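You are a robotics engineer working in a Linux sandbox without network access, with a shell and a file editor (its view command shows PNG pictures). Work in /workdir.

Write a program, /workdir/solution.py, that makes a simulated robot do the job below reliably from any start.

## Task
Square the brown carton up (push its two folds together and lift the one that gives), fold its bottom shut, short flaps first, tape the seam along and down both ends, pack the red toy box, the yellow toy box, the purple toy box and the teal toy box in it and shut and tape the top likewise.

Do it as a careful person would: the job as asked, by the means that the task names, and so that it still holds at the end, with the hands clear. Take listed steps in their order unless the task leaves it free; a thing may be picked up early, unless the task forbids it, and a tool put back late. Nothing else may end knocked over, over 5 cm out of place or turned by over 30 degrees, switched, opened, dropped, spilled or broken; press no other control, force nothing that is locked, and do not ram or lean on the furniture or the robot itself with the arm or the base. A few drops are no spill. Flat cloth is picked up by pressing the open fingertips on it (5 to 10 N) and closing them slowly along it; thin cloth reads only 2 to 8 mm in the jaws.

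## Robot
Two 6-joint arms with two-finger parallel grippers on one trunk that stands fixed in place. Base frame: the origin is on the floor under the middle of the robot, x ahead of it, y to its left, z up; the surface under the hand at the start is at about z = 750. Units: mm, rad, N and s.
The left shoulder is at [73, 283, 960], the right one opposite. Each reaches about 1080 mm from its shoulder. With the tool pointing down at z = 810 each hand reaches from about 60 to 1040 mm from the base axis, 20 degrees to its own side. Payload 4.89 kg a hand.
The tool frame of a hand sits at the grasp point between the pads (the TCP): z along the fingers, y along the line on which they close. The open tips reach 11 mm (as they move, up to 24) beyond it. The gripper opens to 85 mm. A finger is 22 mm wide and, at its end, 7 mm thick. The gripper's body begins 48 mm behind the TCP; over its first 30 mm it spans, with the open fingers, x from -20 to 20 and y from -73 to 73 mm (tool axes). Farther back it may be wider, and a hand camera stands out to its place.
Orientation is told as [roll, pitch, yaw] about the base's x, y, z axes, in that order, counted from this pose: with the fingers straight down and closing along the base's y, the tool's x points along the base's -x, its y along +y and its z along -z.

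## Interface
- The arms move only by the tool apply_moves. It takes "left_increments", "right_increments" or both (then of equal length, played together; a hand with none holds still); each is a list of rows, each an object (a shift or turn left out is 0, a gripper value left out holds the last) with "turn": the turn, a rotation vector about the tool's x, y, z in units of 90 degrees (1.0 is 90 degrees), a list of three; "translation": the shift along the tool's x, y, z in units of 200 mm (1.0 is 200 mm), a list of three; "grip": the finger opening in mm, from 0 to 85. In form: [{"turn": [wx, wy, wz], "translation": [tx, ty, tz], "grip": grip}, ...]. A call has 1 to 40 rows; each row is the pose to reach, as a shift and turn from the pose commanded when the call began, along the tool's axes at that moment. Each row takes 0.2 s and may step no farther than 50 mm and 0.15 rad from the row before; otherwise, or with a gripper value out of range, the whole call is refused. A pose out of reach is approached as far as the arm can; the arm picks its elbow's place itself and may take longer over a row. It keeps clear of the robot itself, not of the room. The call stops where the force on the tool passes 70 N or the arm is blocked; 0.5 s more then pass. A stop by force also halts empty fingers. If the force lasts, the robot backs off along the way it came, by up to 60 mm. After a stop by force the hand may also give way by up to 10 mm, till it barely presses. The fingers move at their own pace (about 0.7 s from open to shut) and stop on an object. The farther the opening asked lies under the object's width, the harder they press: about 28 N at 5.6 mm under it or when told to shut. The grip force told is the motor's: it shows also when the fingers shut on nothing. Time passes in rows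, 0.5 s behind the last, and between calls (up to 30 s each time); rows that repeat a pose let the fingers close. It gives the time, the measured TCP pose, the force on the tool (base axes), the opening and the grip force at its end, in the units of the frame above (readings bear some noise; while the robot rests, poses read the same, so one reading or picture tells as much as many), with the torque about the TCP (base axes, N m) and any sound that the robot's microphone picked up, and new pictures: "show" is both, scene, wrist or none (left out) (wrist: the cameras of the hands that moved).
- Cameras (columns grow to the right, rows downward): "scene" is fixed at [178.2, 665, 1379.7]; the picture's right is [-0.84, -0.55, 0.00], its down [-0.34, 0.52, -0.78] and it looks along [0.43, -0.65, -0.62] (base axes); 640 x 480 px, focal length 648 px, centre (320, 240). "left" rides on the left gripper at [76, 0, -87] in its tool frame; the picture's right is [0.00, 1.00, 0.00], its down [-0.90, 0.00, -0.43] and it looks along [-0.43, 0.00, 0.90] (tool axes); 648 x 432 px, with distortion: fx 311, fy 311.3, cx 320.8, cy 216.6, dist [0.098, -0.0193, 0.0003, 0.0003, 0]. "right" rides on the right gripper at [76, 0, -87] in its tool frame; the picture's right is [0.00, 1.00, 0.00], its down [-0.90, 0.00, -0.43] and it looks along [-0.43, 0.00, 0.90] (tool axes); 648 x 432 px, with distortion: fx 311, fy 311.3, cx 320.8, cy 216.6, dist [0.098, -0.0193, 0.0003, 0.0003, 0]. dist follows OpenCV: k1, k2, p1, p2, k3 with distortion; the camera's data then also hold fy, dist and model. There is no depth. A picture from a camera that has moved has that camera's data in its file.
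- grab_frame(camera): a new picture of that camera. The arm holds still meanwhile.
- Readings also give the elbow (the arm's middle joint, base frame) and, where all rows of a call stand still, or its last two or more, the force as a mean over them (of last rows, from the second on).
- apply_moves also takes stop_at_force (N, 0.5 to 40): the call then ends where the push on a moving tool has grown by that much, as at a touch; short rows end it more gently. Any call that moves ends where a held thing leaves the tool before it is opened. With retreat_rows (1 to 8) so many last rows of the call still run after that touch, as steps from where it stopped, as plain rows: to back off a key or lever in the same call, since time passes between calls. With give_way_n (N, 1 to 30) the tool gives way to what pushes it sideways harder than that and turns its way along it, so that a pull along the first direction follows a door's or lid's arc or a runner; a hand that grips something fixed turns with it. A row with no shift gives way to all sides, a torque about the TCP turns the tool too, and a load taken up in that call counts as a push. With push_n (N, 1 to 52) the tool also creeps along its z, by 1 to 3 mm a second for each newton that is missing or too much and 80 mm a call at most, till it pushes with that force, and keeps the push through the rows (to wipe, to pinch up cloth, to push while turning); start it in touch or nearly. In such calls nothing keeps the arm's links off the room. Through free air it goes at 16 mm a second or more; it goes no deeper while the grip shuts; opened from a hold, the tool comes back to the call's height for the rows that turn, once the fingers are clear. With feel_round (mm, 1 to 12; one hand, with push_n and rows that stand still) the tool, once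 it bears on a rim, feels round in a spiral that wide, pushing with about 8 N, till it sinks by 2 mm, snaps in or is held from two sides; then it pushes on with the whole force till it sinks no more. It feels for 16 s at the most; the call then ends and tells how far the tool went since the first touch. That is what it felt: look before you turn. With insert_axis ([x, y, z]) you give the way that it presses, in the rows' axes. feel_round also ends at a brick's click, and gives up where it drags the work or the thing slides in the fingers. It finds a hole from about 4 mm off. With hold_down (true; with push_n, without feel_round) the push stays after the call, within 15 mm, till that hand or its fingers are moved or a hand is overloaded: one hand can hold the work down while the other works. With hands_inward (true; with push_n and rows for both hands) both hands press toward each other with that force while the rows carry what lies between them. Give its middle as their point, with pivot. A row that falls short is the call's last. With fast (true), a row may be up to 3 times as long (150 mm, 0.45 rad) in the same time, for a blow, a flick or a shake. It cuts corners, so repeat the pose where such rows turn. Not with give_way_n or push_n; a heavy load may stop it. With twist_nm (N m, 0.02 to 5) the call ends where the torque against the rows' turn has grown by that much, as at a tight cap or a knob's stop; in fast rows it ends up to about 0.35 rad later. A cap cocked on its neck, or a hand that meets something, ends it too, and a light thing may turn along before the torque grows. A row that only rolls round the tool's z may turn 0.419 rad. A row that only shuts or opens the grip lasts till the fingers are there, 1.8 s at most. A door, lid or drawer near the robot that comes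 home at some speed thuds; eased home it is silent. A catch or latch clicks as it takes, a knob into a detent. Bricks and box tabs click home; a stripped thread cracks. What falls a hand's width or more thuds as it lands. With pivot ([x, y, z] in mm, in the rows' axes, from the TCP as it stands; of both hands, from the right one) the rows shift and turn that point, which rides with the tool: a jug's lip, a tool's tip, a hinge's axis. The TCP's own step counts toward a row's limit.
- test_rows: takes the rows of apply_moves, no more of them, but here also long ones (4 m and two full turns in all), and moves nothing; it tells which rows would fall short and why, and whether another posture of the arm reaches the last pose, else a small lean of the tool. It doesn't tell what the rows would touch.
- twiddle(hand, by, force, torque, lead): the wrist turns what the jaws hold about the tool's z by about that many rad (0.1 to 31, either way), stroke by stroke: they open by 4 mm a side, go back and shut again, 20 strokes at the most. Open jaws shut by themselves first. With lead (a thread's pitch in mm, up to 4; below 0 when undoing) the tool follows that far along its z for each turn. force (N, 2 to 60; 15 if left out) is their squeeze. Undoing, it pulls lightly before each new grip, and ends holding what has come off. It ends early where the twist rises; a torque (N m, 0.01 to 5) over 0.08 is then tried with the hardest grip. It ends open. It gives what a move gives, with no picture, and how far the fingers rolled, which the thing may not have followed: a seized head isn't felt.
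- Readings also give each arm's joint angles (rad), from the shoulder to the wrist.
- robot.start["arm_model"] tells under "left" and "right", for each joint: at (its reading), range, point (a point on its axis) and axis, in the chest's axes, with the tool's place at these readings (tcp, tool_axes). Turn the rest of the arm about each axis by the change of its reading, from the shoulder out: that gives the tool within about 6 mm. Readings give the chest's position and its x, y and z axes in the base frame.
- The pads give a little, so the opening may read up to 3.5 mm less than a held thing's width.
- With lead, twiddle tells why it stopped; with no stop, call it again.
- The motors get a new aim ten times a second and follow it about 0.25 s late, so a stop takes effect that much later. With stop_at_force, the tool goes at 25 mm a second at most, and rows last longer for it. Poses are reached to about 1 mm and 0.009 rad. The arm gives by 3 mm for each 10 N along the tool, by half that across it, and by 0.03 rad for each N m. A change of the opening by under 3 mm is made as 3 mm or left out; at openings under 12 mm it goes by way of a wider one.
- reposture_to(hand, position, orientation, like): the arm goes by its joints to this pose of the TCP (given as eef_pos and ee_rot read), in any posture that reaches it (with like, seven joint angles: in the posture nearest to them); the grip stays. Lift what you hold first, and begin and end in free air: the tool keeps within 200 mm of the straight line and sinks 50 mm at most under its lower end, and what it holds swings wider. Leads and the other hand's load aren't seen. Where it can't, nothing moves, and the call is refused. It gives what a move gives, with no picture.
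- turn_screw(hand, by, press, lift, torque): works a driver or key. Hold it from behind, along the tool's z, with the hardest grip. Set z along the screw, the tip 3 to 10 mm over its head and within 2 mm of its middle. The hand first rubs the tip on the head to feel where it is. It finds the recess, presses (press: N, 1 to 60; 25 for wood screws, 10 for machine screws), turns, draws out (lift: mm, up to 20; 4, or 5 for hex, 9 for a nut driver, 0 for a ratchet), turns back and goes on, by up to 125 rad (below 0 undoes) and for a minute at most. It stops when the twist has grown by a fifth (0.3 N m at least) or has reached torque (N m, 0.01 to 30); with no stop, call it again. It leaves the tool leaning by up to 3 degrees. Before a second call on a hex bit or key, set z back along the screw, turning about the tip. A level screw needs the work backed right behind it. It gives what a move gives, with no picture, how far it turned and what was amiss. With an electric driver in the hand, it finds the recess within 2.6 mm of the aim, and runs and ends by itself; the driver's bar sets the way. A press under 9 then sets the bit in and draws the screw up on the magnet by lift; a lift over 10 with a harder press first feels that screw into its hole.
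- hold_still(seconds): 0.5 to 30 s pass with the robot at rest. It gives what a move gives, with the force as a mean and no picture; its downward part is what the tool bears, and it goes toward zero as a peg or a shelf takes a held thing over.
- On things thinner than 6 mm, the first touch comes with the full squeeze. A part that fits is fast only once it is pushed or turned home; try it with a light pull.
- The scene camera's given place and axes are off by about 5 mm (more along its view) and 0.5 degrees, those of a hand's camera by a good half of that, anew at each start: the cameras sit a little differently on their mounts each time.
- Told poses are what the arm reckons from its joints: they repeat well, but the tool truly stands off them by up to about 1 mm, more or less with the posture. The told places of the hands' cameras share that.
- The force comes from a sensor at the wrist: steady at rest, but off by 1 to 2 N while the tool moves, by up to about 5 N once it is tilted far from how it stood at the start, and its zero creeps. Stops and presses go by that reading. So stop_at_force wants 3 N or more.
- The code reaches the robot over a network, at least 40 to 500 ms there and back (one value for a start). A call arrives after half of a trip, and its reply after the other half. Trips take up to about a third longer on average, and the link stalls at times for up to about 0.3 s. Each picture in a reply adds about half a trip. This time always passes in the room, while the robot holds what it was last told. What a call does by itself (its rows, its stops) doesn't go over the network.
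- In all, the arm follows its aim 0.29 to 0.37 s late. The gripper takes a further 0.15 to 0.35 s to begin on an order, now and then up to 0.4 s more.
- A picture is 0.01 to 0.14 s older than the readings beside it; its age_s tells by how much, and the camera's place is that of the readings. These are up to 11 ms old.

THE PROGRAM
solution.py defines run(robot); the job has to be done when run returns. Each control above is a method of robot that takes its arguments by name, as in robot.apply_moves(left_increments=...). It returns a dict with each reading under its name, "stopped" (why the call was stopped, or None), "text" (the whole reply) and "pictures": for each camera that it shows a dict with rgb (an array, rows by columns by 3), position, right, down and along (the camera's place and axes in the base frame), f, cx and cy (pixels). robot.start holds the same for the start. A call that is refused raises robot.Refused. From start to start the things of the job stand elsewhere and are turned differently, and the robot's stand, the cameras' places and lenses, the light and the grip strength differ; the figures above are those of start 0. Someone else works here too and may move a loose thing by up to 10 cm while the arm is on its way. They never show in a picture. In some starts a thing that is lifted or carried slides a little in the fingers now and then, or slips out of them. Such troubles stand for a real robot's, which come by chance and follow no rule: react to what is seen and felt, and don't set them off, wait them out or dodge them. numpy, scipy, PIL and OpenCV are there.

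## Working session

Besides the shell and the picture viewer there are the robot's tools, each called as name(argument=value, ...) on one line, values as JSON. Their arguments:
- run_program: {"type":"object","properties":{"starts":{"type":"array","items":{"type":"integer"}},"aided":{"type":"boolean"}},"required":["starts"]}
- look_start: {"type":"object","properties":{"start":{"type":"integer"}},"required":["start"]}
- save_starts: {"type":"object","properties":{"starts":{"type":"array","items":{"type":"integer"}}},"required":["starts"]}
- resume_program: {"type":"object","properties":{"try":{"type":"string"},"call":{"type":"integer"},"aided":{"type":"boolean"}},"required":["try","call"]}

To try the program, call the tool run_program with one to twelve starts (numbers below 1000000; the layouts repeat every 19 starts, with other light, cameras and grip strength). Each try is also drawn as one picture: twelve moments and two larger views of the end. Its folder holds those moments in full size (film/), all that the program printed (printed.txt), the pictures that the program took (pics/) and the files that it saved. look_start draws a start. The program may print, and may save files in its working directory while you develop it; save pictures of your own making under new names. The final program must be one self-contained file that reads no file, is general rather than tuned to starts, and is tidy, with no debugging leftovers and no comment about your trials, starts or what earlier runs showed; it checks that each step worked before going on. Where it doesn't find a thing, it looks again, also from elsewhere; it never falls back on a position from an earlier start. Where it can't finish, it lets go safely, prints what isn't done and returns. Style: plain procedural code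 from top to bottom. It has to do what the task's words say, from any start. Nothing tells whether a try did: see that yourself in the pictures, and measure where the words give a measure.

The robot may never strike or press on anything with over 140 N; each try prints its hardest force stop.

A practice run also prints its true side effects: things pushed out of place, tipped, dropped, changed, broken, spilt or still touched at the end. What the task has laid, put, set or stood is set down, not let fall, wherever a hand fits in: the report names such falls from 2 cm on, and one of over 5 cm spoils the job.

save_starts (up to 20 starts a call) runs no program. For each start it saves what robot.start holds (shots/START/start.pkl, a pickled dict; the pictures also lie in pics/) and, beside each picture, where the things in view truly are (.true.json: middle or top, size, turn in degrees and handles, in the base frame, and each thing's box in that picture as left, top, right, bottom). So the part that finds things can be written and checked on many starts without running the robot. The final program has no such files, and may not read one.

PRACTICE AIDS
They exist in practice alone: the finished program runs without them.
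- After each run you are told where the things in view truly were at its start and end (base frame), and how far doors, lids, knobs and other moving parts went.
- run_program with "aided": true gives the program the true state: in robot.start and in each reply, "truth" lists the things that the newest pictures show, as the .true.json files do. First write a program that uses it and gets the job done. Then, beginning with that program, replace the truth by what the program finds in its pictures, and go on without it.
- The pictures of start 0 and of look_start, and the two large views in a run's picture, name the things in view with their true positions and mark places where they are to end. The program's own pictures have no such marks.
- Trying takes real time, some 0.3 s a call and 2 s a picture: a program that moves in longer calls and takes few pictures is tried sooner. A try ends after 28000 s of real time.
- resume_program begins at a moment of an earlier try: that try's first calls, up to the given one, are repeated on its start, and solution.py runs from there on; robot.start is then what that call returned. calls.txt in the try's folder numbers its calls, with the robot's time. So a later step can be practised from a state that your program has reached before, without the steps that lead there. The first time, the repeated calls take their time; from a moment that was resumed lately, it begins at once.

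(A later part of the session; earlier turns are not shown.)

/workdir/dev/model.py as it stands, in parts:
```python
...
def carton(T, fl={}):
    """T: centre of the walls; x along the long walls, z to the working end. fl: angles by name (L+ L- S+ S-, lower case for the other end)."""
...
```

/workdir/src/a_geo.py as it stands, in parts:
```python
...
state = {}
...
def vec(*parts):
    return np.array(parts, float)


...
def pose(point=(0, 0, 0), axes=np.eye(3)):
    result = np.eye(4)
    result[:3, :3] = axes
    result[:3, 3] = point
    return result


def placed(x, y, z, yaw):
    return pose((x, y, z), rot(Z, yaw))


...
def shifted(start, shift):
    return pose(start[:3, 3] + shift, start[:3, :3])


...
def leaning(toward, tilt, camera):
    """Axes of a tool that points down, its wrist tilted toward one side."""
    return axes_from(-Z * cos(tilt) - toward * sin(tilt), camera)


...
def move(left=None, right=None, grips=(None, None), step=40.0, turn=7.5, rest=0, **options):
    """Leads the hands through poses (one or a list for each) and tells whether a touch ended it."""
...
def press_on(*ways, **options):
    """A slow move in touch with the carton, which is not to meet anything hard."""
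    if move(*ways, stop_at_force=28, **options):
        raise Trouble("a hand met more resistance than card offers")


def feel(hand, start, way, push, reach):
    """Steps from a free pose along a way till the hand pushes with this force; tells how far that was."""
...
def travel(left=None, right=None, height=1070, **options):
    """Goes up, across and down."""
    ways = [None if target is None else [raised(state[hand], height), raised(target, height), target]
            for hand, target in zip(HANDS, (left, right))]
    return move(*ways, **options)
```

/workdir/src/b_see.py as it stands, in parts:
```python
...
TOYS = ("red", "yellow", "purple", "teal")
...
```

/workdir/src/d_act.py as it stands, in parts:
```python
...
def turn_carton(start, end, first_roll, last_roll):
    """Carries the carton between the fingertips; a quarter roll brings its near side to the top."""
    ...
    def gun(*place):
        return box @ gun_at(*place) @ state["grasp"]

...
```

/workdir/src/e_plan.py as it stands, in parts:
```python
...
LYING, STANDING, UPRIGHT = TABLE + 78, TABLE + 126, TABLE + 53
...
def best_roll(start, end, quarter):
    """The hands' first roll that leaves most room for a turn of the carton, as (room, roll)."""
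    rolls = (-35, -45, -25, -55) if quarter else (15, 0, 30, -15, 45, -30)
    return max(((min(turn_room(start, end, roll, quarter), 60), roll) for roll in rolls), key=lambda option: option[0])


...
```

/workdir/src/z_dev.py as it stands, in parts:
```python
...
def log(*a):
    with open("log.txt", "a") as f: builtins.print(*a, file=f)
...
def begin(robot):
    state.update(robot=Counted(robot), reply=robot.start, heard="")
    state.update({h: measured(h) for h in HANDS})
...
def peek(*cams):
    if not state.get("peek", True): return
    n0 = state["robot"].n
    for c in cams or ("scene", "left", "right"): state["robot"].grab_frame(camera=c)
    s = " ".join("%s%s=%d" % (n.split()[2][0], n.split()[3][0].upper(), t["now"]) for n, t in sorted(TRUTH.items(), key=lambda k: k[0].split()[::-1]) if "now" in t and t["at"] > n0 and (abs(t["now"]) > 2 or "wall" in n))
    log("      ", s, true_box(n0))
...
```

```bash
cd /workdir; cat src/d_act.py
```

```text
# ---------------------------------------------------------------- squaring up

SLIDE = 140.0


def top_fold(angle):
    """Where the right fold is, seen from the left one, when the short walls stand at this angle."""
    return vec(220 + 150 * cos(angle), 0, 2 + 150 * sin(angle))


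def backstop(shift, angle=0):
    tilt = max(0, angle - 68)
    axes = leaning(-X, tilt, -X)
    return pose(vec(shift - 1, 0, 2 + 22 * sin(tilt)) - axes @ vec(-11, 0, 24), axes)


def fold_pusher(angle, squeeze=0, lift=0):
    fold = top_fold(angle)
    slope = np.degrees(np.arctan2(fold[2], fold[0])) + lift
    point = vec(-1, 0, 3) + (np.linalg.norm(fold) + 2 - squeeze) * vec(cos(slope), 0, sin(slope))
    axes = leaning(-X, slope, X)
    return pose(point - axes @ vec(-11, 0, 19), axes)


def corner_fork(angle, shift, rise=0):
    """The half open fingers set astride the upper right corner."""
    axes = leaning(X, min(25, (180 - angle) * 0.3), -Y)
    back = 45 * cos(25) + 45 * sin(25) * np.tan(np.radians(np.clip(90 - angle, 0, 25)))
    point = top_fold(angle) + vec(shift - back, 0, 1 + rise)
    return pose(point - axes @ vec(0, -np.sign(axes[0, 1]) * 22.5, tip_reach(45)), axes)


def pop_open(fold):
    """Pushes the two folds together, lifts the right one and creases the tube; fold: the left fold's frame."""
    left, right = shifted(backstop(0), -6 * X), shifted(fold_pusher(0), 6 * X)
    travel(fold @ shifted(left, 50 * Z), fold @ shifted(right, 50 * Z), grips=(0, 0), tag="over folds")
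    move_both(fold, [(left, right)], step=8, tag="down")
    move_both(fold, [(backstop(0), fold_pusher(0, 6))], step=4, tag="in")
    lifts = [fold_pusher(2, 8, 4), fold_pusher(2, 20, 8.5), fold_pusher(2, 22, 10), fold_pusher(45)]
    move(right=[fold @ p for p in lifts], step=4, tag="pop")
    angles = (52, 60, 68, 75, 82, 90, 80, 68, 55, 42, 28)
    move_both(fold, [(backstop(0, a), fold_pusher(a)) for a in angles], step=14, tag="crease")
    move(right=[fold @ shifted(fold_pusher(28), 8 * X), fold @ shifted(fold_pusher(28), vec(8, 0, 70))], tag="off")


def bend_square(fold):
    """Bends the tube over to the left, so far that it springs back to square."""
    move(right=fold @ corner_fork(28, 14, 70), grips=(None, 45), tag="fork over")
    move(right=[fold @ corner_fork(28, 14), fold @ corner_fork(28, 0)], step=10, tag="fork")
    pairs = []
    for angle in np.linspace(28, 104, 11)[1:]:
        shift = min(SLIDE, 160 * (cos(28) - cos(angle)))
        pairs.append((backstop(shift, angle), corner_fork(angle, shift, np.interp(angle, (75, 90), (1, -1)))))
    move_both(fold, pairs, step=8, tag="to 104"); peek()  #D
    away = shifted(pairs[-1][0], vec(-40, 0, 45))
    move(left=[fold @ away, fold @ shifted(away, vec(-130, 0, 160))], step=25, tag="left away")
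    move(right=[fold @ corner_fork(a, SLIDE, -1) for a in (110, 116, 122, 127, 131, 133)], step=8, rest=2, tag="over"); peek()  #D
    back = [corner_fork(a, SLIDE, 4 + (133 - a) / 4) for a in (133, 122, 111, 100, 90)]
    move(right=[fold @ p for p in back + [corner_fork(90, SLIDE + 30, 90)]], step=10, tag="back"); peek()  #D


# ---------------------------------------------------------------- turning the carton

def clamp(roll, half):
    """Both hands with a fingertip on the middle of each end wall, rolled about the seam's direction."""
    turn = pose(axes=rot(X, -roll))
    return [turn @ touching(side * half * X, side * X, leaning(side * X, 47, -Y)) for side in (-1, 1)]


def turn_carton(start, end, first_roll, last_roll):
    """Carries the carton between the fingertips; a quarter roll brings its near side to the top."""
    wide = clamp(first_roll, 135)
    travel(*[start @ shifted(p, 60 * Z) for p in clamp(first_roll, 150)], grips=(0, 0), tag="beside")
    move_both(start, [wide, clamp(first_roll, 119)], step=12, tag="near")
    move_both(start, [clamp(first_roll, 109)], step=4, rest=2, tag="squeeze"); peek()  #D
    ways = [[], []]
    for part in np.linspace(0, 1, 10):
        frame = between(start, end, part)
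        angle = part * (last_roll - first_roll)
        if last_roll != first_roll:
            frame[2, 3] = TABLE + (start[2, 3] - TABLE) * cos(angle) + (end[2, 3] - TABLE) * sin(angle)
        for way, p in zip(ways, clamp(first_roll + angle, 109)):
            way.append(shifted(frame, 10 * Z) @ p)
    move(*ways, step=15, turn=5, tag="turn")
    move_both(shifted(end, -1 * Z), [clamp(last_roll, 109)], step=4, rest=2, tag="set down")
    move_both(end, [clamp(last_roll, 118)], step=5, tag="loose")
    move_both(end, [clamp(last_roll, 145), [shifted(p, 100 * Z) for p in clamp(last_roll / 2, 165)]], step=25, tag="free"); peek()  #D


# ---------------------------------------------------------------- folding the flaps

def flap_axes(out, angle):
    """The way from hinge to edge and the outer normal of the flap on the side `out`, folded by angle."""
    return Z * cos(angle) - out * sin(angle), out * cos(angle) + Z * sin(angle)


def on_short_flap(out, angle, clear=0):
    along, normal = flap_axes(out, angle)
    return touching(hinge(out) + 15 * Y + 44 * along + (1.5 + clear) * normal, normal, leaning(out, 25, -Y))


def on_both_short_flaps(angle, clear=0):
    """The open left hand: one finger folds the left flap, the other comes down on the right one."""
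    along, normal = flap_axes(-X, angle)
    return touching(hinge(-X) - 36 * Y + 65.5 * along + (1.5 + clear) * normal, normal, leaning(X, 0, -Y), 85, 1)


def on_long_flap(side, angle, above=0):
    """The shut fingers on the edge of the far flap (side 1) or the near one (-1).

    Bearing down there, they keep the light carton from sliding.
    """
    along, normal = flap_axes(side * Y, angle)
    point = hinge(side * Y) + side * 45 * X + 75 * along + 1.5 * normal + above * Z
    return touching(point, flap_axes(side * Y, 65)[1], rot(X, -25 * side) @ leaning(side * X, 22, -Y))


def fold_long_flap(box, hand, side, last_angle):
    """Finds a flap's edge by touch and folds the flap in."""
    above = 9 - feel(hand, box @ on_long_flap(side, 0, 9), -Z, 6, 19)
    way = [box @ on_long_flap(side, a, np.interp(a, (20, 60), (above, 0))) for a in np.linspace(0, last_angle, 14)]
    press_on(**{hand: way}, step=7, rest=2, tag="fold"); peek()  #D


def fold_flaps(box):
    """Folds both short flaps in, then both long ones, which keep the short ones down."""
    travel(*[box @ shifted(on_short_flap(out, 0, 16), 60 * Z) for out in (-X, X)], grips=(0, 0), tag="over short")
    steps = [(0, 16)] + [(angle, 0) for angle in np.linspace(0, 90, 10)]
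    press_on(*[[box @ on_short_flap(out, *step) for step in steps] for out in (-X, X)], step=10, rest=2, tag="short"); peek()  #D
    move(left=[box @ on_short_flap(-X, a) for a in (70, 50, 35)] + [box @ shifted(on_short_flap(-X, 35), 70 * Z)], step=15, tag="left up")
    move(left=box @ shifted(on_both_short_flaps(45, 10), 45 * Z), grips=(85, None), step=20, rest=4, tag="open")
    press_on([box @ on_both_short_flaps(45, 10)] + [box @ on_both_short_flaps(a) for a in (45, 60, 70, 80, 92)], step=10, rest=2, tag="both"); peek()  #D
    move(right=[box @ shifted(on_short_flap(X, 90), vec(25, 0, 115)), box @ on_long_flap(1, 0, 40)], step=20, tag="to far")
    fold_long_flap(box, "right", 1, 60)
    move(left=[box @ shifted(on_both_short_flaps(90), vec(-20, 0, 115)), box @ on_long_flap(-1, 0, 40)], step=15, tag="left up")
    press_on(right=[box @ on_long_flap(1, a) for a in (70, 80, 87)], grips=(0, None), step=7, rest=2, tag="far"); peek()  #D
    move(right=[box @ on_long_flap(1, a) for a in (70, 55, 40)] + [box @ on_long_flap(1, 30, 70)], step=12, tag="let go")
    fold_long_flap(box, "left", -1, 87)
    move(left=[box @ on_long_flap(-1, a) for a in (70, 55, 40)] + [box @ on_long_flap(-1, 30, 70)], step=12, tag="let go"); peek()  #D


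# ---------------------------------------------------------------- taping

ROLLER = vec(139, -50, 0)
LID = 53.0


def gun_grasp(tilt=35):
    """The tool in the gun's frame. It leans back, as the gun's weight would turn it in the jaws anyway."""
    turn = rot(Y, -tilt)
    return pose(vec(-50, -17, -14) + turn @ vec(-8, 0, 21), turn @ leaning(X, 0, -X))


def gun_at(along, height, angle):
    """The gun with its roller at this place of the seam; angle: of the handle over the way it goes."""
    forward = -vec(cos(angle), 0, sin(angle))
    axes = np.column_stack([forward, np.cross(Y, forward), Y])
    return pose(vec(along, 0, LID + height) - axes @ ROLLER, axes)


def on_lid(along, across, height, side):
    """The open left hand on the long flaps, its wrist leaning toward this bearing."""
    return touching(vec(along, across, LID + height), Z, leaning(heading(side), 32, heading(side)), 85)


def best_hold(box, ahead):
    """The left hand's place on the lid, ahead of the gun or behind it, that leaves most room: (room, pose)."""
    if ahead:
        holds = [on_lid(68, 0, 0, side) for side in (210, 330)]
        checks = [((-160, 65, 88), vec(0, -200, 70)), ((-150, -62, 88), 65 * Z), ((-150, -62, 88), 0 * Z), ((-105, 22, 88), 15 * Z)]
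    else:
        holds = [on_lid(along, -20, 0, side) for along, side in ((0, 210), (-40, 250), (-40, 290))]
        checks = [((0, 12, 65), vec(0, -150, 30)), ((100, 12, 42), 25 * Z), ((130, -62, 42), 0 * Z), ((170, -62, 60), 0 * Z)]
    things = obstacles(gun=False)
    rooms = [min(room_at(box @ shifted(hold, shift), box @ gun_at(*place) @ gun_grasp(40), things, box @ gun_at(*place))
                 for place, shift in checks) for hold in holds]
    return max(rooms), holds[np.argmax(rooms)]


def take_gun():
    """Takes the gun by its handle and lifts it."""
    grasp = state["gun"] @ gun_grasp()
    travel(right=shifted(grasp, 90 * Z), grips=(None, 55), tag="over gun")
    move(right=grasp, step=15, tag="down")
    move(grips=(None, 0), rest=5, tag="shut")
    move(right=[shifted(grasp, 30 * Z)], step=6, tag="lift")
    move(right=[shifted(grasp, 220 * Z)], step=20, rest=3, tag="lift")


def return_gun():
    place = state["gun"] @ state["grasp"]
    travel(right=shifted(place, 60 * Z), step=25, turn=6, tag="over place")
    feel("right", shifted(place, 14 * Z), -Z, 7, 30)
    move(grips=(None, 55), rest=4, tag="open"); peek()  #D
    move(right=shifted(state["right"], 150 * Z), step=20, tag="up")


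def tape_seam(box):
    """Lays one strip: up the left end, along the seam and down the right end, and cuts it."""
    def gun(*place):
        return box @ gun_at(*place) @ state["grasp"]

    def lead(*places, **options):
        move(right=[gun(*place) for place in places], step=8, turn=4, rest=2, **options)
        roller_report(box)  #D

    onward, ahead, behind = box[:3, 0], best_hold(box, True)[1], best_hold(box, False)[1]
    travel(box @ shifted(ahead, vec(0, -200, 70)), grips=(85, None), tag="left waits")
    move(right=shifted(state["right"], Z * (box[2, 3] + 200 - state["right"][2, 3])), step=25, tag="gun up")
    move(right=[gun(-160, 65, 88), gun(-150, -62, 88)], step=25, turn=6, tag="beside"); true_grasp()  #D
    move(left=box @ shifted(ahead, 65 * Z), step=25, tag="left over")
    press_on(box @ shifted(ahead, -9 * Z), step=8, rest=2, tag="straddle"); peek()  #D
    wall = -137 + feel("right", gun(-137, -62, 88), onward, 5, 30); peek()  #D
    lead((wall, -5, 88), (wall - 4, 6, 88), (wall - 4, 22, 88), (-103, 22, 88), tag="up")
    top = 22 - feel("right", state["right"], -Z, 12, 20); peek()  #D
    move(left=[box @ shifted(ahead, 18 * Z), box @ shifted(ahead, vec(0, -150, 30)), box @ shifted(behind, vec(0, -150, 30))], step=15, tag="left off"); peek()  #D
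    lead((0, top, 65), tag="along"); peek()  #D
    lead((100, top, 42), tag="along"); peek()  #D
    move(left=box @ shifted(behind, 25 * Z), step=20, tag="left on")
    press_on(box @ shifted(behind, -6 * Z), step=8, rest=2, tag="straddle")
    lead((110, top + 6, 42), (134, top + 6, 42), (134, -12, 42), tag="over"); peek()  #D
    wall = 134 - feel("right", state["right"], -onward, 5, 25); peek()  #D
    lead((wall, -62, 42), tag="down"); peek()  #D
    for angle in (48, 53, 58, 62, 66):
        state["heard"] = ""
        lead((wall, -62, angle), tag="tilt %d" % angle)
        if "snap" in state["heard"]:
            break
    peek()  #D
    lead((wall + 50, -62, angle), tag="off"); peek()  #D
    move(box @ shifted(behind, vec(0, -100, 70)), gun(wall + 60, 60, angle), step=20, tag="clear"); peek()  #D
```

```bash
cd /workdir; cat src/b_see.py; cat src/c_arm.py
```

```text
# ---------------------------------------------------------------- shapes

def block(low, high):
    return np.array(list(itertools.product(*zip(low, high))), float)


def disc(middle, radius):
    return np.array([middle + radius * heading(a) for a in range(0, 360, 15)])


def hinge(out):
    """Middle of the upper flap's hinge on the carton's side `out`."""
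    return out * 111.5 + 47 * Z if out[0] else out * 76.5 + 50.5 * Z


def carton_shape(short=0, long=0, legs=True):
    """Walls and flaps, the upper flaps folded by these angles; legs: it stands on its other flaps."""
    parts = [] if legs else [block((-112, -77, -53), (112, 77, -50))]
    for out, angle, width in ((X, short, 71), (-X, short, 71), (Y, long, 106), (-Y, long, 106)):
        top, along = hinge(out), np.cross(Z, out)
        foot = top * vec(1, 1, -1)
        edges = [(top, foot, width + 6), (top, top + 75 * (Z * cos(angle) - out * sin(angle)), width)]
        if legs:
            edges.append((foot, foot - 75 * Z, width))
        parts += [np.array([end + side * half * along for end in (a, b) for side in (-1, 1)]) for a, b, half in edges]
    return parts


def tube_shape(angle):
    """The carton lying open on a long wall, about the middle of its walls."""
    slant = vec(77 * cos(angle), 0, 77 * sin(angle))
    ring = [-111 * X - slant, 111 * X - slant, 111 * X + slant, -111 * X + slant]
    return [np.array([p + y * Y for p in (ring[i - 1], ring[i]) for y in (-125, 125)]) for i in range(4)]


FLAT_SHAPE = [block((-185, -125.5, 0), (185, 125.5, 7))]
TOY_SHAPE = [block((-26, -48, -20), (26, 48, 20))]
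GUN_SHAPE = [disc(vec(31, 10, 27), 37), block((-153, -27, -15), (-34, -7, 15))]
LEAFLET_SLOPE = unit(vec(0, 136, 265))

# hue from, hue to, least and most saturation
COLOURS = {"red": (-18, 13, 0.25, 1), "yellow": (39, 58, 0.36, 1), "purple": (245, 290, 0.2, 1),
           "teal": (165, 198, 0.24, 1), "card": (20, 39, 0.28, 1), "tape": (18, 38, 0.6, 1), "print": (20, 42, 0.16, 1)}
TOYS = ("red", "yellow", "purple", "teal")


# ---------------------------------------------------------------- seeing

def colour_cast(image):
    """The camera's colour of the grey that fills most of a wide view."""
    level = image.sum(2) + 1
    shares = image / level[..., None]
    lit = (level > np.percentile(level, 35)) & (level < 740)
    grey = np.median(shares[lit], 0)
    for _ in range(3):
        grey = np.median(shares[lit & (np.abs(shares - grey).max(2) < 0.02)], 0)
    return 3 * grey


def view_from(picture, camera):
    lens = np.array([[picture["f"], 0, picture["cx"]], [0, picture.get("fy", picture["f"]), picture["cy"]], [0, 0, 1]])
    image = np.asarray(picture["rgb"], np.float32)
    if picture.get("dist") is not None:
        image = cv2.undistort(image, lens, np.asarray(picture["dist"], float))
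    image = cv2.GaussianBlur(image, (0, 0), 0.8)
    if camera not in state["casts"]:
        state["casts"][camera] = colour_cast(image)
    hue, saturation, value = cv2.split(cv2.cvtColor((image / state["casts"][camera]).astype(np.float32), cv2.COLOR_RGB2HSV))
    value /= np.percentile(value, 70)
    axes = np.column_stack([picture["right"], picture["down"], picture["along"]])
    place = pose(picture["position"], axes) @ pose(state["mounts"].get(camera, np.zeros(3)))
    hidden = (value < 0.12) | ((value < 0.5) & (saturation < 0.25))
    return {"camera": place, "lens": lens, "hue": (hue + 60) % 360 - 60, "saturation": saturation, "seen": ~hidden}


def grab(camera):
    return view_from(state["robot"].grab_frame(camera=camera)["pictures"][camera], camera)


def pixels(view, points):
    rays = (points - view["camera"][:3, 3]) @ view["camera"][:3, :3] @ view["lens"].T
    return rays[..., :2] / np.maximum(rays[..., 2:], 10)


def point_at(view, pixel, height):
    ray = view["camera"][:3, :3] @ np.linalg.solve(view["lens"], [*pixel, 1])
    return view["camera"][:3, 3] + ray * (height - view["camera"][2, 3]) / min(ray[2], -0.05)


def coloured(view, colour):
    low, high, pale, strong = COLOURS[colour]
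    mask = (view["hue"] > low) & (view["hue"] < high) & (view["saturation"] > pale) & (view["saturation"] <= strong)
    return (mask & view["seen"]).astype(np.uint8)


def patches(view, colour):
    """A colour's mask, with the print on the toy boxes filled in, and the middles of its largest patches."""
    mask = cv2.morphologyEx(coloured(view, colour), cv2.MORPH_OPEN, np.ones((2, 2), np.uint8), anchor=(0, 0))
    mask = np.roll(mask, (1, 1), (0, 1)) & coloured(view, colour)
    count, labels, stats, middles = cv2.connectedComponentsWithStats(cv2.dilate(mask, np.ones((5, 5), np.uint8)))
    largest = [i for i in 1 + np.argsort(-stats[1:, cv2.CC_STAT_AREA])[:4] if stats[i, cv2.CC_STAT_AREA] > 150]
    if colour in TOYS:
        for i in largest:
            cv2.fillConvexPoly(mask, cv2.convexHull(cv2.findNonZero(mask * (labels == i))), 1)
    return mask, [middles[i] for i in largest]


def outline(view, frame, shape, corner, size):
    canvas = np.zeros(size[::-1], np.uint8)
    for part in shape:
        points = np.clip(pixels(view, carried(frame, part)) - corner, -2000, 2000)
        cv2.fillConvexPoly(canvas, cv2.convexHull(np.round(points * 16).astype(np.int32)), 255, cv2.LINE_AA, 4)
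    return canvas


def match(view, mask, frame, shape):
    """How well a shape covers the mask, from 0 to 1; what is hidden or out of the picture counts a little against it."""
    edge = 200
    size = (mask.shape[1] + 2 * edge, mask.shape[0] + 2 * edge)
    drawn = outline(view, frame, shape, (-edge, -edge), size) > 127
    inside = drawn[edge:-edge, edge:-edge]
    ring = cv2.dilate(inside.astype(np.uint8), np.ones((13, 13), np.uint8)) > 0
    shown = (inside & view["seen"]).sum()
    return (inside & (mask > 0)).sum() / (shown + (ring & ~inside & (mask > 0)).sum() + 0.6 * (drawn.sum() - shown) + 1)


def fit(view, mask, model, start, steps):
    """Adjusts a model's numbers till its outline lies on the mask; model(numbers) gives a frame and a shape."""
    frame, shape = model(start)
    spots = pixels(view, carried(frame, np.vstack(shape)))
    limit = np.array(mask.shape[::-1])
    low = np.clip(spots.min(0) - 45, 0, limit - 2).astype(int)
    high = np.clip(spots.max(0) + 45, low + 2, limit).astype(int)
    weights = cv2.GaussianBlur((2.0 * mask - 1) * (view["seen"] | (mask > 0)), (0, 0), 1.2)[low[1]:high[1], low[0]:high[0]]

    def cost(numbers):
        return -np.vdot(outline(view, *model(numbers), low, tuple(high - low)), weights)

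    for scale in (1, 0.3):
        simplex = start + np.vstack([np.zeros(len(steps)), scale * np.diag(steps)])
        start = minimize(cost, start, method="Nelder-Mead", options={"initial_simplex": simplex, "xatol": 0.05, "fatol": 1e9, "maxfev": 250}).x
    return start, match(view, mask, *model(start))


def find(view, colour, shape, height, yaws, anchor=np.zeros(3)):
    """The best place of a shape in a view, as (match, frame); anchor: the middle of its largest patch of colour."""
    mask, middles = patches(view, colour)
    best = (0.0, None)
    for middle in middles:
        point = point_at(view, middle, height + anchor[2])
        guesses = [np.r_[(point - rot(Z, yaw) @ anchor)[:2], yaw] for yaw in yaws]
        guess = max(guesses, key=lambda g: match(view, mask, placed(g[0], g[1], height, g[2]), shape))
        (x, y, yaw), quality = fit(view, mask, lambda n: (placed(n[0], n[1], height, n[2]), shape), guess, (12, 12, 6))
        if quality > best[0] and 100 < x < 1200 and abs(y) < 900:
            best = (quality, placed(x, y, height, yaw))
    return best


def find_flat(view):
    return find(view, "card", FLAT_SHAPE, TABLE, range(-165, -10, 15))


def find_toy(view, colour):
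    return find(view, colour, TOY_SHAPE, TABLE + 20, range(0, 180, 15))


def find_gun(view):
    return find(view, "red", GUN_SHAPE, TABLE + 29, range(-180, 180, 15), vec(31, 10, 27))


def find_leaflet(views):
    """The leaflet's frame, from its two rows of four brown drawings on white."""
    def on_sheet(spots):
        return np.array([x * X - 96 * Y + up * LEAFLET_SLOPE for x, up in spots])

    columns = (-156, -52, 52, 156)
    drawn = on_sheet([(x + dx, up) for x in columns for dx in (-25, 0, 25) for up in (55, 85, 190, 215, 235)])
    blank = on_sheet([(x, up) for x in range(-200, 201, 25) for up in (15, 140, 280)]
                     + [(x, up) for x in (-206, 206) for up in range(40, 260, 25)])

    def best_of(xs, ys, yaws, blur):
        maps = [np.pad(cv2.GaussianBlur(coloured(view, "print") * 1.0, (0, 0), blur), 1) for view in views]
        places = np.array([(x, y, TABLE) for x in xs for y in ys])
        results = []
        for yaw in yaws:
            score = 0
            for view, brown in zip(views, maps):
                for spots, weight in ((drawn, 1), (blank, -1.5)):
                    at = np.round(pixels(view, places[:, None] + spots @ rot(Z, yaw).T)).astype(int) + 1
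                    score += weight * brown[at[..., 1].clip(0, brown.shape[0] - 1), at[..., 0].clip(0, brown.shape[1] - 1)].mean(1)
            results.append((score.max(), *places[score.argmax(), :2], yaw))
        return max(results)

    _, x, y, yaw = best_of(range(500, 1150, 15), range(-500, 400, 15), range(-140, -9, 7), 3)
    near = np.arange(-18, 19, 3)
    quality, x, y, yaw = best_of(x + near, y + near, yaw + near / 3, 1.5)
    return quality, placed(x, y, TABLE, yaw)


def viewing(point, toward, tilt, distance):
    """The pose in which a hand's camera sees a point, well clear of the fingers, from this side and this far off."""
    axes = leaning(toward, tilt - 13, toward)
    return pose(point + distance * (toward * sin(tilt) + Z * cos(tilt)) - axes @ vec(76, 0, -87), axes)


# ---------------------------------------------------------------- room for the arms

def balls(start, end, radius, count):
    return np.c_[np.linspace(start, end, count), np.full(count, radius)]


def moved_balls(frame, spheres):
    return np.c_[carried(frame, spheres[:, :3]), spheres[:, 3]]


def gap(a, b):
    return (cdist(a[:, :3], b[:, :3]) - a[:, 3:] - b[:, 3]).min()


def gap_to_block(spheres, frame, half):
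    beyond = np.abs((spheres[:, :3] - frame[:3, 3]) @ frame[:3, :3]) - half
    return (np.linalg.norm(np.maximum(beyond, 0), axis=1) + np.minimum(beyond.max(1), 0) - spheres[:, 3]).min()


HAND_BALLS = np.array([(0, side * y, z, r) for y, z, r in ((20, 0, 16), (40, -25, 20), (52, -65, 22), (20, -62, 24)) for side in (-1, 1)]
                      + [(0, 0, -112, 40), (0, 0, -145, 41), (-42, 0, -100, 25), (82, 0, -101, 27), (54, 0, -117, 22)], float)
GUN_BALLS = np.vstack([balls((139, -50, -16), (139, -50, 16), 14, 3), balls((-140, -17, 0), (-40, -17, 0), 20, 5),
                       [np.r_[vec(31, 10, 0) + 26 * heading(a), 33] for a in range(0, 360, 60)], [(100, -25, 0, 26)]])


def arm_at(hand, tool, load=None):
    """The arm as a heap of balls, and the room (in mm, or the like) that it has to its limits and to the robot."""
    mirror = vec(1, -1 if hand == "left" else 1, 1)
    base, pointing, camera = vec(60, -420, 960), tool[:3, 2] * mirror, tool[:3, 0] * mirror
    wrist = tool[:3, 3] * mirror - 242 * pointing
    swing = bearing(wrist - base) - np.degrees(np.arcsin(min(1, 134 / np.linalg.norm((wrist - base)[:2]))))
    ahead, inward = heading(swing), heading(swing + 90)
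    pitch = np.degrees(np.arctan2(-pointing @ ahead, -pointing[2]))
    link = ahead * cos(pitch) - Z * sin(pitch)
    knuckle = wrist - 100 * link
    out, up = (knuckle - base) @ ahead, knuckle[2] - base[2]
    span = np.hypot(out, up)
    bend = np.degrees(np.arccos(np.clip((span ** 2 - 425 ** 2 - 392 ** 2) / (2 * 425 * 392), -1, 1)))
    slant = np.degrees(np.arctan2(out, up) - np.arctan2(392 * sin(bend), 425 + 392 * cos(bend)))
    elbow = base + 425 * (ahead * sin(slant) + Z * cos(slant))
    roll = np.degrees(np.arccos(np.clip(-camera @ link, -1, 1)))
    sideways = np.degrees(np.arcsin(np.clip(abs(pointing @ inward), 0, 1)))
    mirror = np.r_[mirror, 1]
    upper = np.vstack([balls(base + 138 * inward, elbow + 138 * inward, 56, 9), balls(base - 140 * Z, base, 65, 3)]) * mirror
    fore = np.vstack([balls(elbow + 120 * inward, elbow, 58, 3), balls(elbow, knuckle - 127 * inward, 43, 9),
                      balls(knuckle - 142 * inward, knuckle, 52, 4)]) * mirror
    end = np.vstack([np.vstack([balls(knuckle, wrist, 48, 3), balls(wrist, wrist + 105 * pointing, 42, 3)]) * mirror,
                     moved_balls(tool, HAND_BALLS)] + ([] if load is None else [load]))
    free = np.vstack([fore, end])
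    mast = (np.hypot(free[:, 0] + 20, free[:, 1]) - free[:, 3] - 90).min()
    room = min(gap(end, upper), mast + 15, (158 - bend) * 6, 815 - span, (80 - sideways) * 5, (170 - roll) * 4)
    state["why"] = dict(own=gap(end, upper), mast=mast + 15, elbow=(158 - bend) * 6, far=815 - span, side=(80 - sideways) * 5, roll=(170 - roll) * 4)  #D
    return np.vstack([upper, free]), room


def room_at(left, right, things, gun=None):
    """The least room that the arms have in these poses; things: (frame, half size) of what stands about."""
    a, room_a = arm_at("left", left)
    why = {"L" + k: v for k, v in state["why"].items()}  #D
    b, room_b = arm_at("right", right, None if gun is None else moved_balls(gun, GUN_BALLS))
    why.update({"R" + k: v for k, v in state["why"].items()}, arms=gap(a, b))  #D
    both = np.vstack([a[12:], b[12:]])
    why.update({"thing%d" % i: gap_to_block(both, *t) + 10 for i, t in enumerate(things)}); state["why"] = min(why, key=why.get)  #D
    return min([room_a, room_b, gap(a, b)] + [gap_to_block(both, *thing) + 10 for thing in things])
```

```bash
cd /workdir; cat src/e_plan.py; cat src/z_dev.py; cat src/build.py; for f in src/t?.py; do echo "## $f"; cat $f; done; cat dev/p7.py; cat dev/last.sh; cat dev/lay.py
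```

```text
# ---------------------------------------------------------------- choosing places

LYING, STANDING, UPRIGHT = TABLE + 78, TABLE + 126, TABLE + 53


def at_height(frame, height):
    return shifted(frame, Z * (height - frame[2, 3]))


def obstacles(gun=True):
    leaflet = state["leaflet"] @ pose(-96 * Y + 150 * LEAFLET_SLOPE, axes_from(LEAFLET_SLOPE, X))
    things = [(leaflet, vec(210, 4, 152))] + [(toy, vec(26, 48, 20)) for toy in state["toys"].values()]
    if gun:
        things += [(state["gun"] @ pose(45 * X), vec(110, 62, 29)), (state["gun"] @ pose((-93, -17, 0)), vec(62, 12, 18))]
    return things


def ground_room(box, depth, flat):
    """Room round a carton of this half depth; the table is known to be there between the things on it."""
    rim = np.vstack([np.linspace(a, b, 8) for a, b in itertools.combinations(block((-113, -depth, 0), (113, depth, 0))[::2], 2)])
    rim = np.c_[carried(at_height(box, TABLE + 15), rim), np.zeros(len(rim))]
    things = obstacles()
    known = [carried(frame, block(-half, half)) for frame, half in things] + [carried(flat, FLAT_SHAPE[0])]
    sides = ConvexHull(np.vstack(known)[:, :2]).equations
    feet = carried(box, block((-113, -78, 0), (113, 78, 0)))[:, :2]
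    overhang = (feet @ sides[:, :2].T + sides[:, 2]).max()
    return min([gap_to_block(rim, *thing) + 10 for thing in things] + [30 - 2 * overhang])


def turn_room(start, end, roll, quarter):
    things = obstacles()
    poses = [[start @ p for p in clamp(roll, 150)], [end @ p for p in clamp(roll + quarter, 150)]]
    return min(room_at(*pair, things) for pair in poses)


def best_roll(start, end, quarter):
    """The hands' first roll that leaves most room for a turn of the carton, as (room, roll)."""
    rolls = (-35, -45, -25, -55) if quarter else (15, 0, 30, -15, 45, -30)
    return max(((min(turn_room(start, end, roll, quarter), 60), roll) for roll in rolls), key=lambda option: option[0])


def facing(box):
    """The same carton with its x axis toward the robot's right."""
    return box @ pose(axes=rot(Z, 180 if box[1, 0] > 0 else 0))


def work_room(place, enough):
    """The room for folding and taping at this place; gives up once it is under `enough`."""
    room, things = 60, obstacles()
    for height in (STANDING, UPRIGHT):
        box = at_height(place, height)
        for ahead in (True, False):
            room = min(room, best_hold(box, ahead)[0])
            if room < enough:
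                return room
        box = facing(box)
        for left, right in ((on_short_flap(-X, 0, 16), on_short_flap(X, 0, 16)), (on_both_short_flaps(90), on_long_flap(1, 0))):
            room = min(room, room_at(box @ left, box @ right, things) + 15)
        room = min(room, best_roll(box, box, 0)[0])
    return room


def flip_room(place, enough):
    lying = at_height(place, LYING)
    room = best_roll(lying, at_height(place, UPRIGHT), 90)[0]
    return room if room < enough else min(room, best_roll(at_height(place, STANDING), lying, 90)[0])


def best_place(flat, yaws, depth, arms_room):
    """The place near the flat carton where the carton and the arms have most room."""
    best = (-1e9, None)
    shifts = sorted(itertools.product(range(-160, 161, 20), repeat=2), key=lambda shift: np.hypot(*shift))
    for (dx, dy), yaw in itertools.product(shifts, yaws):
        place = placed(flat[0, 3] + dx, flat[1, 3] + dy, TABLE, yaw)
        room = min(ground_room(place, depth, flat), 45)
        if room > best[0]:
            room = min(room, arms_room(place, best[0]))
        if room > best[0]:
            best = (room, place)
        if best[0] >= 45:
            break
    return best


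def plan_places(flat):
    state["flip place"] = best_place(flat, (-90, -80, -100, -70, -110), 130, flip_room)[1]
    state["work place"] = best_place(flat, (-130, -120, -140, -150, -160), 80, work_room)[1]




# ---- development only
import builtins
np.set_printoptions(precision=1, suppress=True, linewidth=200)
def log(*a):
    with open("log.txt", "a") as f: builtins.print(*a, file=f)
TRUTH = {}
class Counted:
    def __init__(s, robot): s.r = robot; s.n = 0; s.start = robot.start; s.Refused = robot.Refused; s.note(robot.start)
    def note(s, r):
        for t in r.get("truth") or []: TRUTH[t["name"]] = dict(t, at=s.n)
    def __getattr__(s, name):
        def call(**k):
            s.n += 1; r = getattr(s.r, name)(**k); s.note(r); return r
        return call
def begin(robot):
    state.update(robot=Counted(robot), reply=robot.start, heard="")
    state.update({h: measured(h) for h in HANDS})
def report(tag, hands=HANDS, last=True):
    r = state["reply"]
    known = ("time", "left_", "right_", "chest", "pictures", "truth", "left joints", "right joints", "stopped in", "hardest press", "stops so far")
    extra = [l for l in r["text"].split("\n") if l and not l.startswith(known)]
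    if not ((last and tag is not None) or extra or r["stopped"]): return
    s = "#%d t%.0f %s" % (state["robot"].n, r["time"], tag)
    f = lambda v, p="%.0f": ",".join(p % x for x in v)
    for h in hands:
        M = measured(h); d, a = apart(M, state[h])
        s += " | %s %s%s F%s w%.0f" % (h[0].upper(), f(M[:3, 3]), " e%.0f/%.1f" % (d, a) if d > 2 or a > 0.8 else "", f(force(h), "%.1f"), opening(h))
    if r["stopped"]: s += " STOP " + str(r["stopped"]).replace("the force on the tool changed by as much as was asked", "touch").replace("stopped in ", "").replace("the commanded pose is now the measured one", "[sync]")[:150]
    if extra: s += " TXT " + " / ".join(extra)[:300]
    log(s)
def peek(*cams):
    if not state.get("peek", True): return
    n0 = state["robot"].n
    for c in cams or ("scene", "left", "right"): state["robot"].grab_frame(camera=c)
    s = " ".join("%s%s=%d" % (n.split()[2][0], n.split()[3][0].upper(), t["now"]) for n, t in sorted(TRUTH.items(), key=lambda k: k[0].split()[::-1]) if "now" in t and t["at"] > n0 and (abs(t["now"]) > 2 or "wall" in n))
    log("      ", s, true_box(n0))
def true_box(n0=-1):
    """middle of the walls and yaw, from whatever walls were seen"""
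    W = {n.split()[2]: np.array(t["centre"]) for n, t in TRUTH.items() if n.endswith("wall") and t["at"] > n0}
    c = TRUTH.get("brown carton")
    if c and c["at"] > n0: W["front"] = np.array(c["centre"])
    for a, b in (("left", "right"), ("front", "back")):
        if a in W and b in W: return (W[a] + W[b]) / 2, c and c["yaw"], c and c["tilt"]
    return W
def true_pose(name, z=None):
    t = TRUTH[name]; return placed(t["centre"][0], t["centre"][1], z or t["centre"][2], t["yaw"])
def true_grasp():
    """tool in the gun's frame, from the gun's centre and handle as truly placed"""
    state["robot"].grab_frame(camera="right"); t = TRUTH["red tape gun"]; H = gun_grasp(); Gi = H @ np.linalg.inv(measured("right"))
    c, hd = [carried(Gi, p) for p in (t["centre"], t["handles"][0])]
    a = np.degrees(np.arctan2(hd[2] - c[2], c[0] - hd[0])); log("      gun in hand", c, hd, "%.1f" % a, t["at"] - state["robot"].n)
    return np.linalg.inv(pose(vec(c[0], 0, c[2]), rot(Y, a))) @ H
def roller_report(box):
    log("      roller", carried(np.linalg.inv(box) @ measured("right") @ np.linalg.inv(state["grasp"]), ROLLER) - LID * Z, "M", np.round(state["reply"]["right_moment"], 2).tolist(), "L", force("left"))
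def box_now(z):
    state["peek"] = True; peek(); b = true_box(); return placed(b[0][0], b[0][1], z, b[1])
def true_things():
    state.update(leaflet=true_pose("leaflet", TABLE), toys={c: true_pose(c + " toy box") for c in TOYS}, gun=true_pose("red tape gun"))
def see_ends(box):
    box = facing(box)
    travel(*[box @ viewing(side * 112 * X + 25 * Z, rot(Z, side * -15) @ (side * X), 55, 250) for side in (-1, 1)], grips=(85, 85), tag="ends"); peek("left", "right")
import sys,re
# build.py dev main.py | build.py final
mode=sys.argv[1]; import glob,os
os.chdir('/workdir/src')
parts=sorted(glob.glob('[a-h]_*.py'))
if mode=='dev': parts+=['z_dev.py']+sys.argv[2:]
out=[]
for p in parts:
    for l in open(p).read().split('\n')[:-1]:
        if mode=='final':
            l=re.sub(r'; peek\(.*\)  #D$','',l)
            if l.endswith('#D'): continue
            l=re.sub(r', tag=("[^"]*"|tag)','',l)
        out.append(l)
open('/workdir/solution.py','w').write('\n'.join(out)+'\n')
compile(open('/workdir/solution.py').read(),'s','exec'); print('ok',len(out))
## src/t1.py
def run(robot):
    begin(robot)
    c = true_pose("brown carton", TABLE); fold = c @ pose(-110 * X)
    pop_open(fold); peek()
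    bend_square(fold)
    p = true_box()[0]
    lying = placed(p[0], p[1], 828, -90); box = placed(500, -190, 876, -130)
    turn_carton(lying, box, -35, 55)
    fold_flaps(box)
## src/t2.py
def run(robot):
    begin(robot)
    box = placed(478.5, -251, 876, -119)
    see_ends(box)
    travel(*[box @ viewing(side * 112 * X + 25 * Z, rot(Z, side * -80) @ (side * X), 55, 250) for side in (-1, 1)], grips=(85, 85), tag="ends"); peek("left", "right")
## src/t3.py
import pickle
def run(robot):
    begin(robot)
    out = []
    R = pose((560, 130, 1000), leaning(-Y, 62, -Y + 0 * Z) @ np.eye(3))
    R = pose((560, -120, 1130), leaning(-Y, 72, -Y))
    for cam, grip in ((-X, 58), (-Y, 58)):
        L = pose((560, 130, 1000), leaning(X, 0, cam))
        move(L, R, grips=(grip, 85), rest=4)
        r = robot.grab_frame(camera="right"); out.append((measured("left"), r["pictures"]["right"]))
    pickle.dump(out, open("hand.pkl", "wb"))
import pickle,time,glob
exec(''.join(open(f).read() for f in sorted(glob.glob('/workdir/src/[a-e]_*.py'))))
L=pickle.load(open('layouts.pkl','rb'))
G={2:(516,-671),3:(1016,-428),5:(466,-521),6:(466,-471),8:(416,-521),9:(416,-521),11:(516,-521),12:(466,-421),14:(566,-671),15:(516,-621),17:(566,-621),18:(466,-521)}
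def setup(k):
    l=L[k]; state.update(leaflet=l['leaflet'],toys={c:l[c] for c in TOYS},gun=placed(*G[k],779,55 if k==3 else 10) if k in G else l['gun']); return l['flat']
f=lambda r:'%.0f@%.0f,%.0f,%.0f'%(r[0],*r[1][:2,3],bearing(r[1][:3,0]))
if __name__=='__main__':
  for k in range(19):
    flat=setup(k); t0=time.time()
    F=best_place(flat,(-90,-80,-100,-70,-110),130,flip_room); W=best_place(flat,(-130,-120,-140,-150,-160),80,work_room)
    tube=at_height(flat@pose((-185+SLIDE+105-50,0,0)),LYING)
    work_room(W[1],W[0]+.01); why=state['why']
    print(k,'flat',f((0,flat)),'F',f(F),'W',f(W),why,'g%.0f'%ground_room(W[1],80,flat),'first %.0f %d'%best_roll(tube,at_height(F[1],STANDING),90),'carry %.0f %d'%best_roll(at_height(F[1],UPRIGHT),at_height(W[1],UPRIGHT),0),'%.0fs'%(time.time()-t0),flush=True)
#!/bin/bash
d=$(ls -d /workdir/runs/*/ | tail -1); echo $d; cat $d/log.txt | tail -${1:-200}; tail -8 $d/printed.txt; ls $d/pics | grep png | tr '\n' ' ' | tail -c ${2:-600}
import json,glob,pickle
def layout(k):
    T={}
    for f in glob.glob('/workdir/shots/%d/pics/*.true.json'%k):
        for t in json.load(open(f))['things']: T[t['name']]=t
    return T
if __name__=='__main__':
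  for k in range(19):
    T=layout(k); f=lambda n:('%d,%d,%d'%(*T[n]['centre'][:2],T[n]['yaw']) if n in T else '-')
    print(k,'C',f('brown carton'),'G',f('red tape gun'),'L',f('leaflet'),'T',*[f(c+' toy box') for c in('red','yellow','purple','teal')])
```

```bash
cd /workdir; python3 dev/lay.py; ls runs | tail -20; ls runs/042_start1 runs/042_start1/film; ls start0/pics; cat dev/mont.py
```

```text
0 C 521,-210,-95 G 516,-571,10 L 856,-169,-85 T 406,64,171 465,261,-133 653,79,80 538,65,9
1 C 487,-160,-90 G 516,-571,10 L 821,-235,-90 T 440,224,-95 604,19,106 596,206,90 382,90,116
2 C 465,-271,-82 G - L - T 378,-39,-92 462,96,48 540,-29,79 649,79,26
3 C 775,-152,-75 G - L 926,88,-56 T 541,104,-135 677,7,-73 452,15,-52 504,224,-70
4 C - G 416,-521,10 L 739,-169,-93 T 310,65,-115 419,76,177 533,90,84 342,206,155
5 C 444,-149,-71 G - L 738,-251,-89 T 330,66,-94 444,250,33 617,23,-65 486,86,90
6 C 510,-54,-92 G - L 774,-198,-84 T 322,28,135 376,206,180 678,137,-10 519,148,70
7 C 460,-100,-74 G 466,-471,10 L 756,-64,-82 T 521,105,-41 398,238,49 642,247,-167 549,276,173
8 C - G - L 721,-185,-90 T 555,46,6 300,249,137 438,100,4 506,238,-137
9 C - G - L 773,-161,-87 T 671,181,99 377,320,-117 495,147,-45 602,314,74
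10 C - G 416,-571,10 L 675,-203,-75 T 265,11,23 477,18,180 604,97,-120 466,199,54
11 C - G - L 836,-131,-82 T 446,94,92 454,290,-174 594,130,112 560,254,172
12 C 434,-29,-69 G - L 799,-202,-88 T 601,167,-44 619,32,-136 482,322,144 351,270,75
13 C - G 416,-471,10 L 768,-4,-89 T 410,137,-122 337,294,101 540,225,-178 280,166,-136
14 C 537,-260,-90 G - L - T 452,-73,-14 466,83,56 697,-98,-178 618,134,141
15 C 497,-259,-55 G - L 863,-187,-92 T 469,94,-107 451,-46,-155 642,-26,-106 595,115,86
16 C 737,-164,-41 G 1016,-428,55 L 993,66,-42 T 537,-128,-35 397,3,156 622,18,-15 719,171,132
17 C 503,-231,-96 G - L - T 506,-50,77 446,60,70 580,76,98 665,220,-146
18 C 446,-108,-101 G - L 771,-185,-90 T 481,73,-25 333,246,55 636,169,30 519,245,-30
025_start1
026_start1
027_start1
028_start1
029_start1
030_start1
031_start1
032_start1
033_start1
034_start1
035_start1
036_start1
037_start1
038_start1
039_start1
040_start1
041_start1
042_start1
043_start1
044_start0
runs/042_start1:
calls.txt
film
film.png
log.txt
pics
printed.txt
solution.py

runs/042_start1/film:
00_203s.png
01_228s.png
02_241s.png
03_256s.png
04_264s.png
05_279s.png
06_289s.png
07_306s.png
08_314s.png
09_335s.png
10_344s.png
11_349s.png
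000_left.json
000_left.png
000_right.json
000_right.png
000_scene.json
000_scene.png
import sys,glob
from PIL import Image, ImageDraw
# mont.py out cols scale files...
out,cols,sc=sys.argv[1],int(sys.argv[2]),float(sys.argv[3])
fs=sys.argv[4:]
ims=[Image.open(f).convert('RGB') for f in fs]
w=int(max(i.width for i in ims)*sc);h=int(max(i.height for i in ims)*sc)
W=Image.new('RGB',(w*cols,h*((len(ims)+cols-1)//cols)))
for k,(i,f) in enumerate(zip(ims,fs)):
    i=i.resize((int(i.width*sc),int(i.height*sc)),Image.LANCZOS)
    ImageDraw.Draw(i).text((3,3),f.split('/')[-1],fill=(255,255,0))
    W.paste(i,((k%cols)*w,(k//cols)*h))
W.save('/workdir/view/'+out+'.png')
```

View /workdir/start0/pics/000_scene.png

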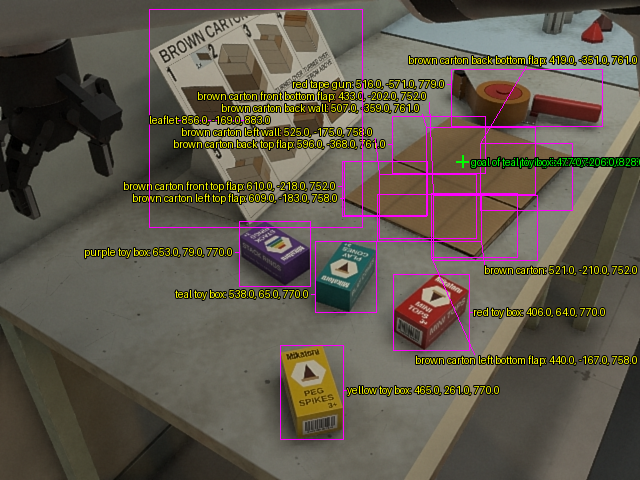

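```bash
cd /workdir/src; python3 - <<'E'
s=open('d_act.py').read()
s=s.replace('''    move(box @ shifted(behind, vec(0, -100, 70)), gun(wall + 60, 60, angle), step=20, tag="clear"); peek()  #D
''','''    move(box @ shifted(behind, 25 * Z), step=10, tag="left up")
    move(box @ shifted(behind, vec(0, -100, 70)), gun(wall + 60, 60, angle), step=20, tag="clear"); peek()  #D


# ---------------------------------------------------------------- packing

def toy_grasp(side):
    """The tool in a toy box's frame: off its middle, so that the camera finds room in the carton."""
    return pose(vec(0, side * 20, 10), leaning(X, 0, side * Y))


def in_carton(along, height, end):
    """The tool in the carton, with the toy box toward one end and this high over the floor."""
    return pose(vec(end * along, 0, height - 17), leaning(X, 0, -end * X))


def take_toy(toy, side):
    grasp = toy @ toy_grasp(side)
    travel(shifted(grasp, 70 * Z), grips=(70, None), tag="over toy")
    move(grasp, step=12, tag="down")
    move(grips=(45, None), rest=5, tag="shut")
    move(shifted(grasp, 30 * Z), step=10, rest=3, tag="lift")


def stow_toy(box, count):
    end, floor = (-1, 1)[count % 2], 40 * (count // 2)
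    travel(box @ in_carton(0, 195, end), height=985, tag="over carton"); peek()  #D
    press_on([box @ in_carton(0, 105, end), box @ in_carton(33, 95, end), box @ in_carton(33, floor + 10, end)], step=8, tag="in")
    feel("left", state["left"], -Z, 4, 20); peek()  #D
    move(grips=(62, None), rest=4, tag="open")
    move([box @ in_carton(33, 195, end)], step=15, tag="out"); peek()  #D
''')
open('d_act.py','w').write(s)
E
cat > t4.py <<'E'
def run(robot):
    begin(robot)
    state.update(leaflet=placed(821,-235,750,-90), gun=placed(516,-571,779,10), toys={c: placed(x,y,770,a) for c,(x,y,a) in zip(TOYS,((440,224,-95),(604,19,106),(596,206,90),(382,90,116)))})
    box = placed(478.5, -251, 876, -119)
    F = placed(480, -220, LYING, -100)
    r = best_roll(box, F, 90); log(r)
    turn_carton(box, F, r[1], r[1] + 90)
    W = placed(490, -230, UPRIGHT, -120)
    r = best_roll(F, W, 90); log(r)
    turn_carton(F, W, r[1], r[1] + 90)
E
python3 build.py dev t4.py
```

```text
ok 911
```

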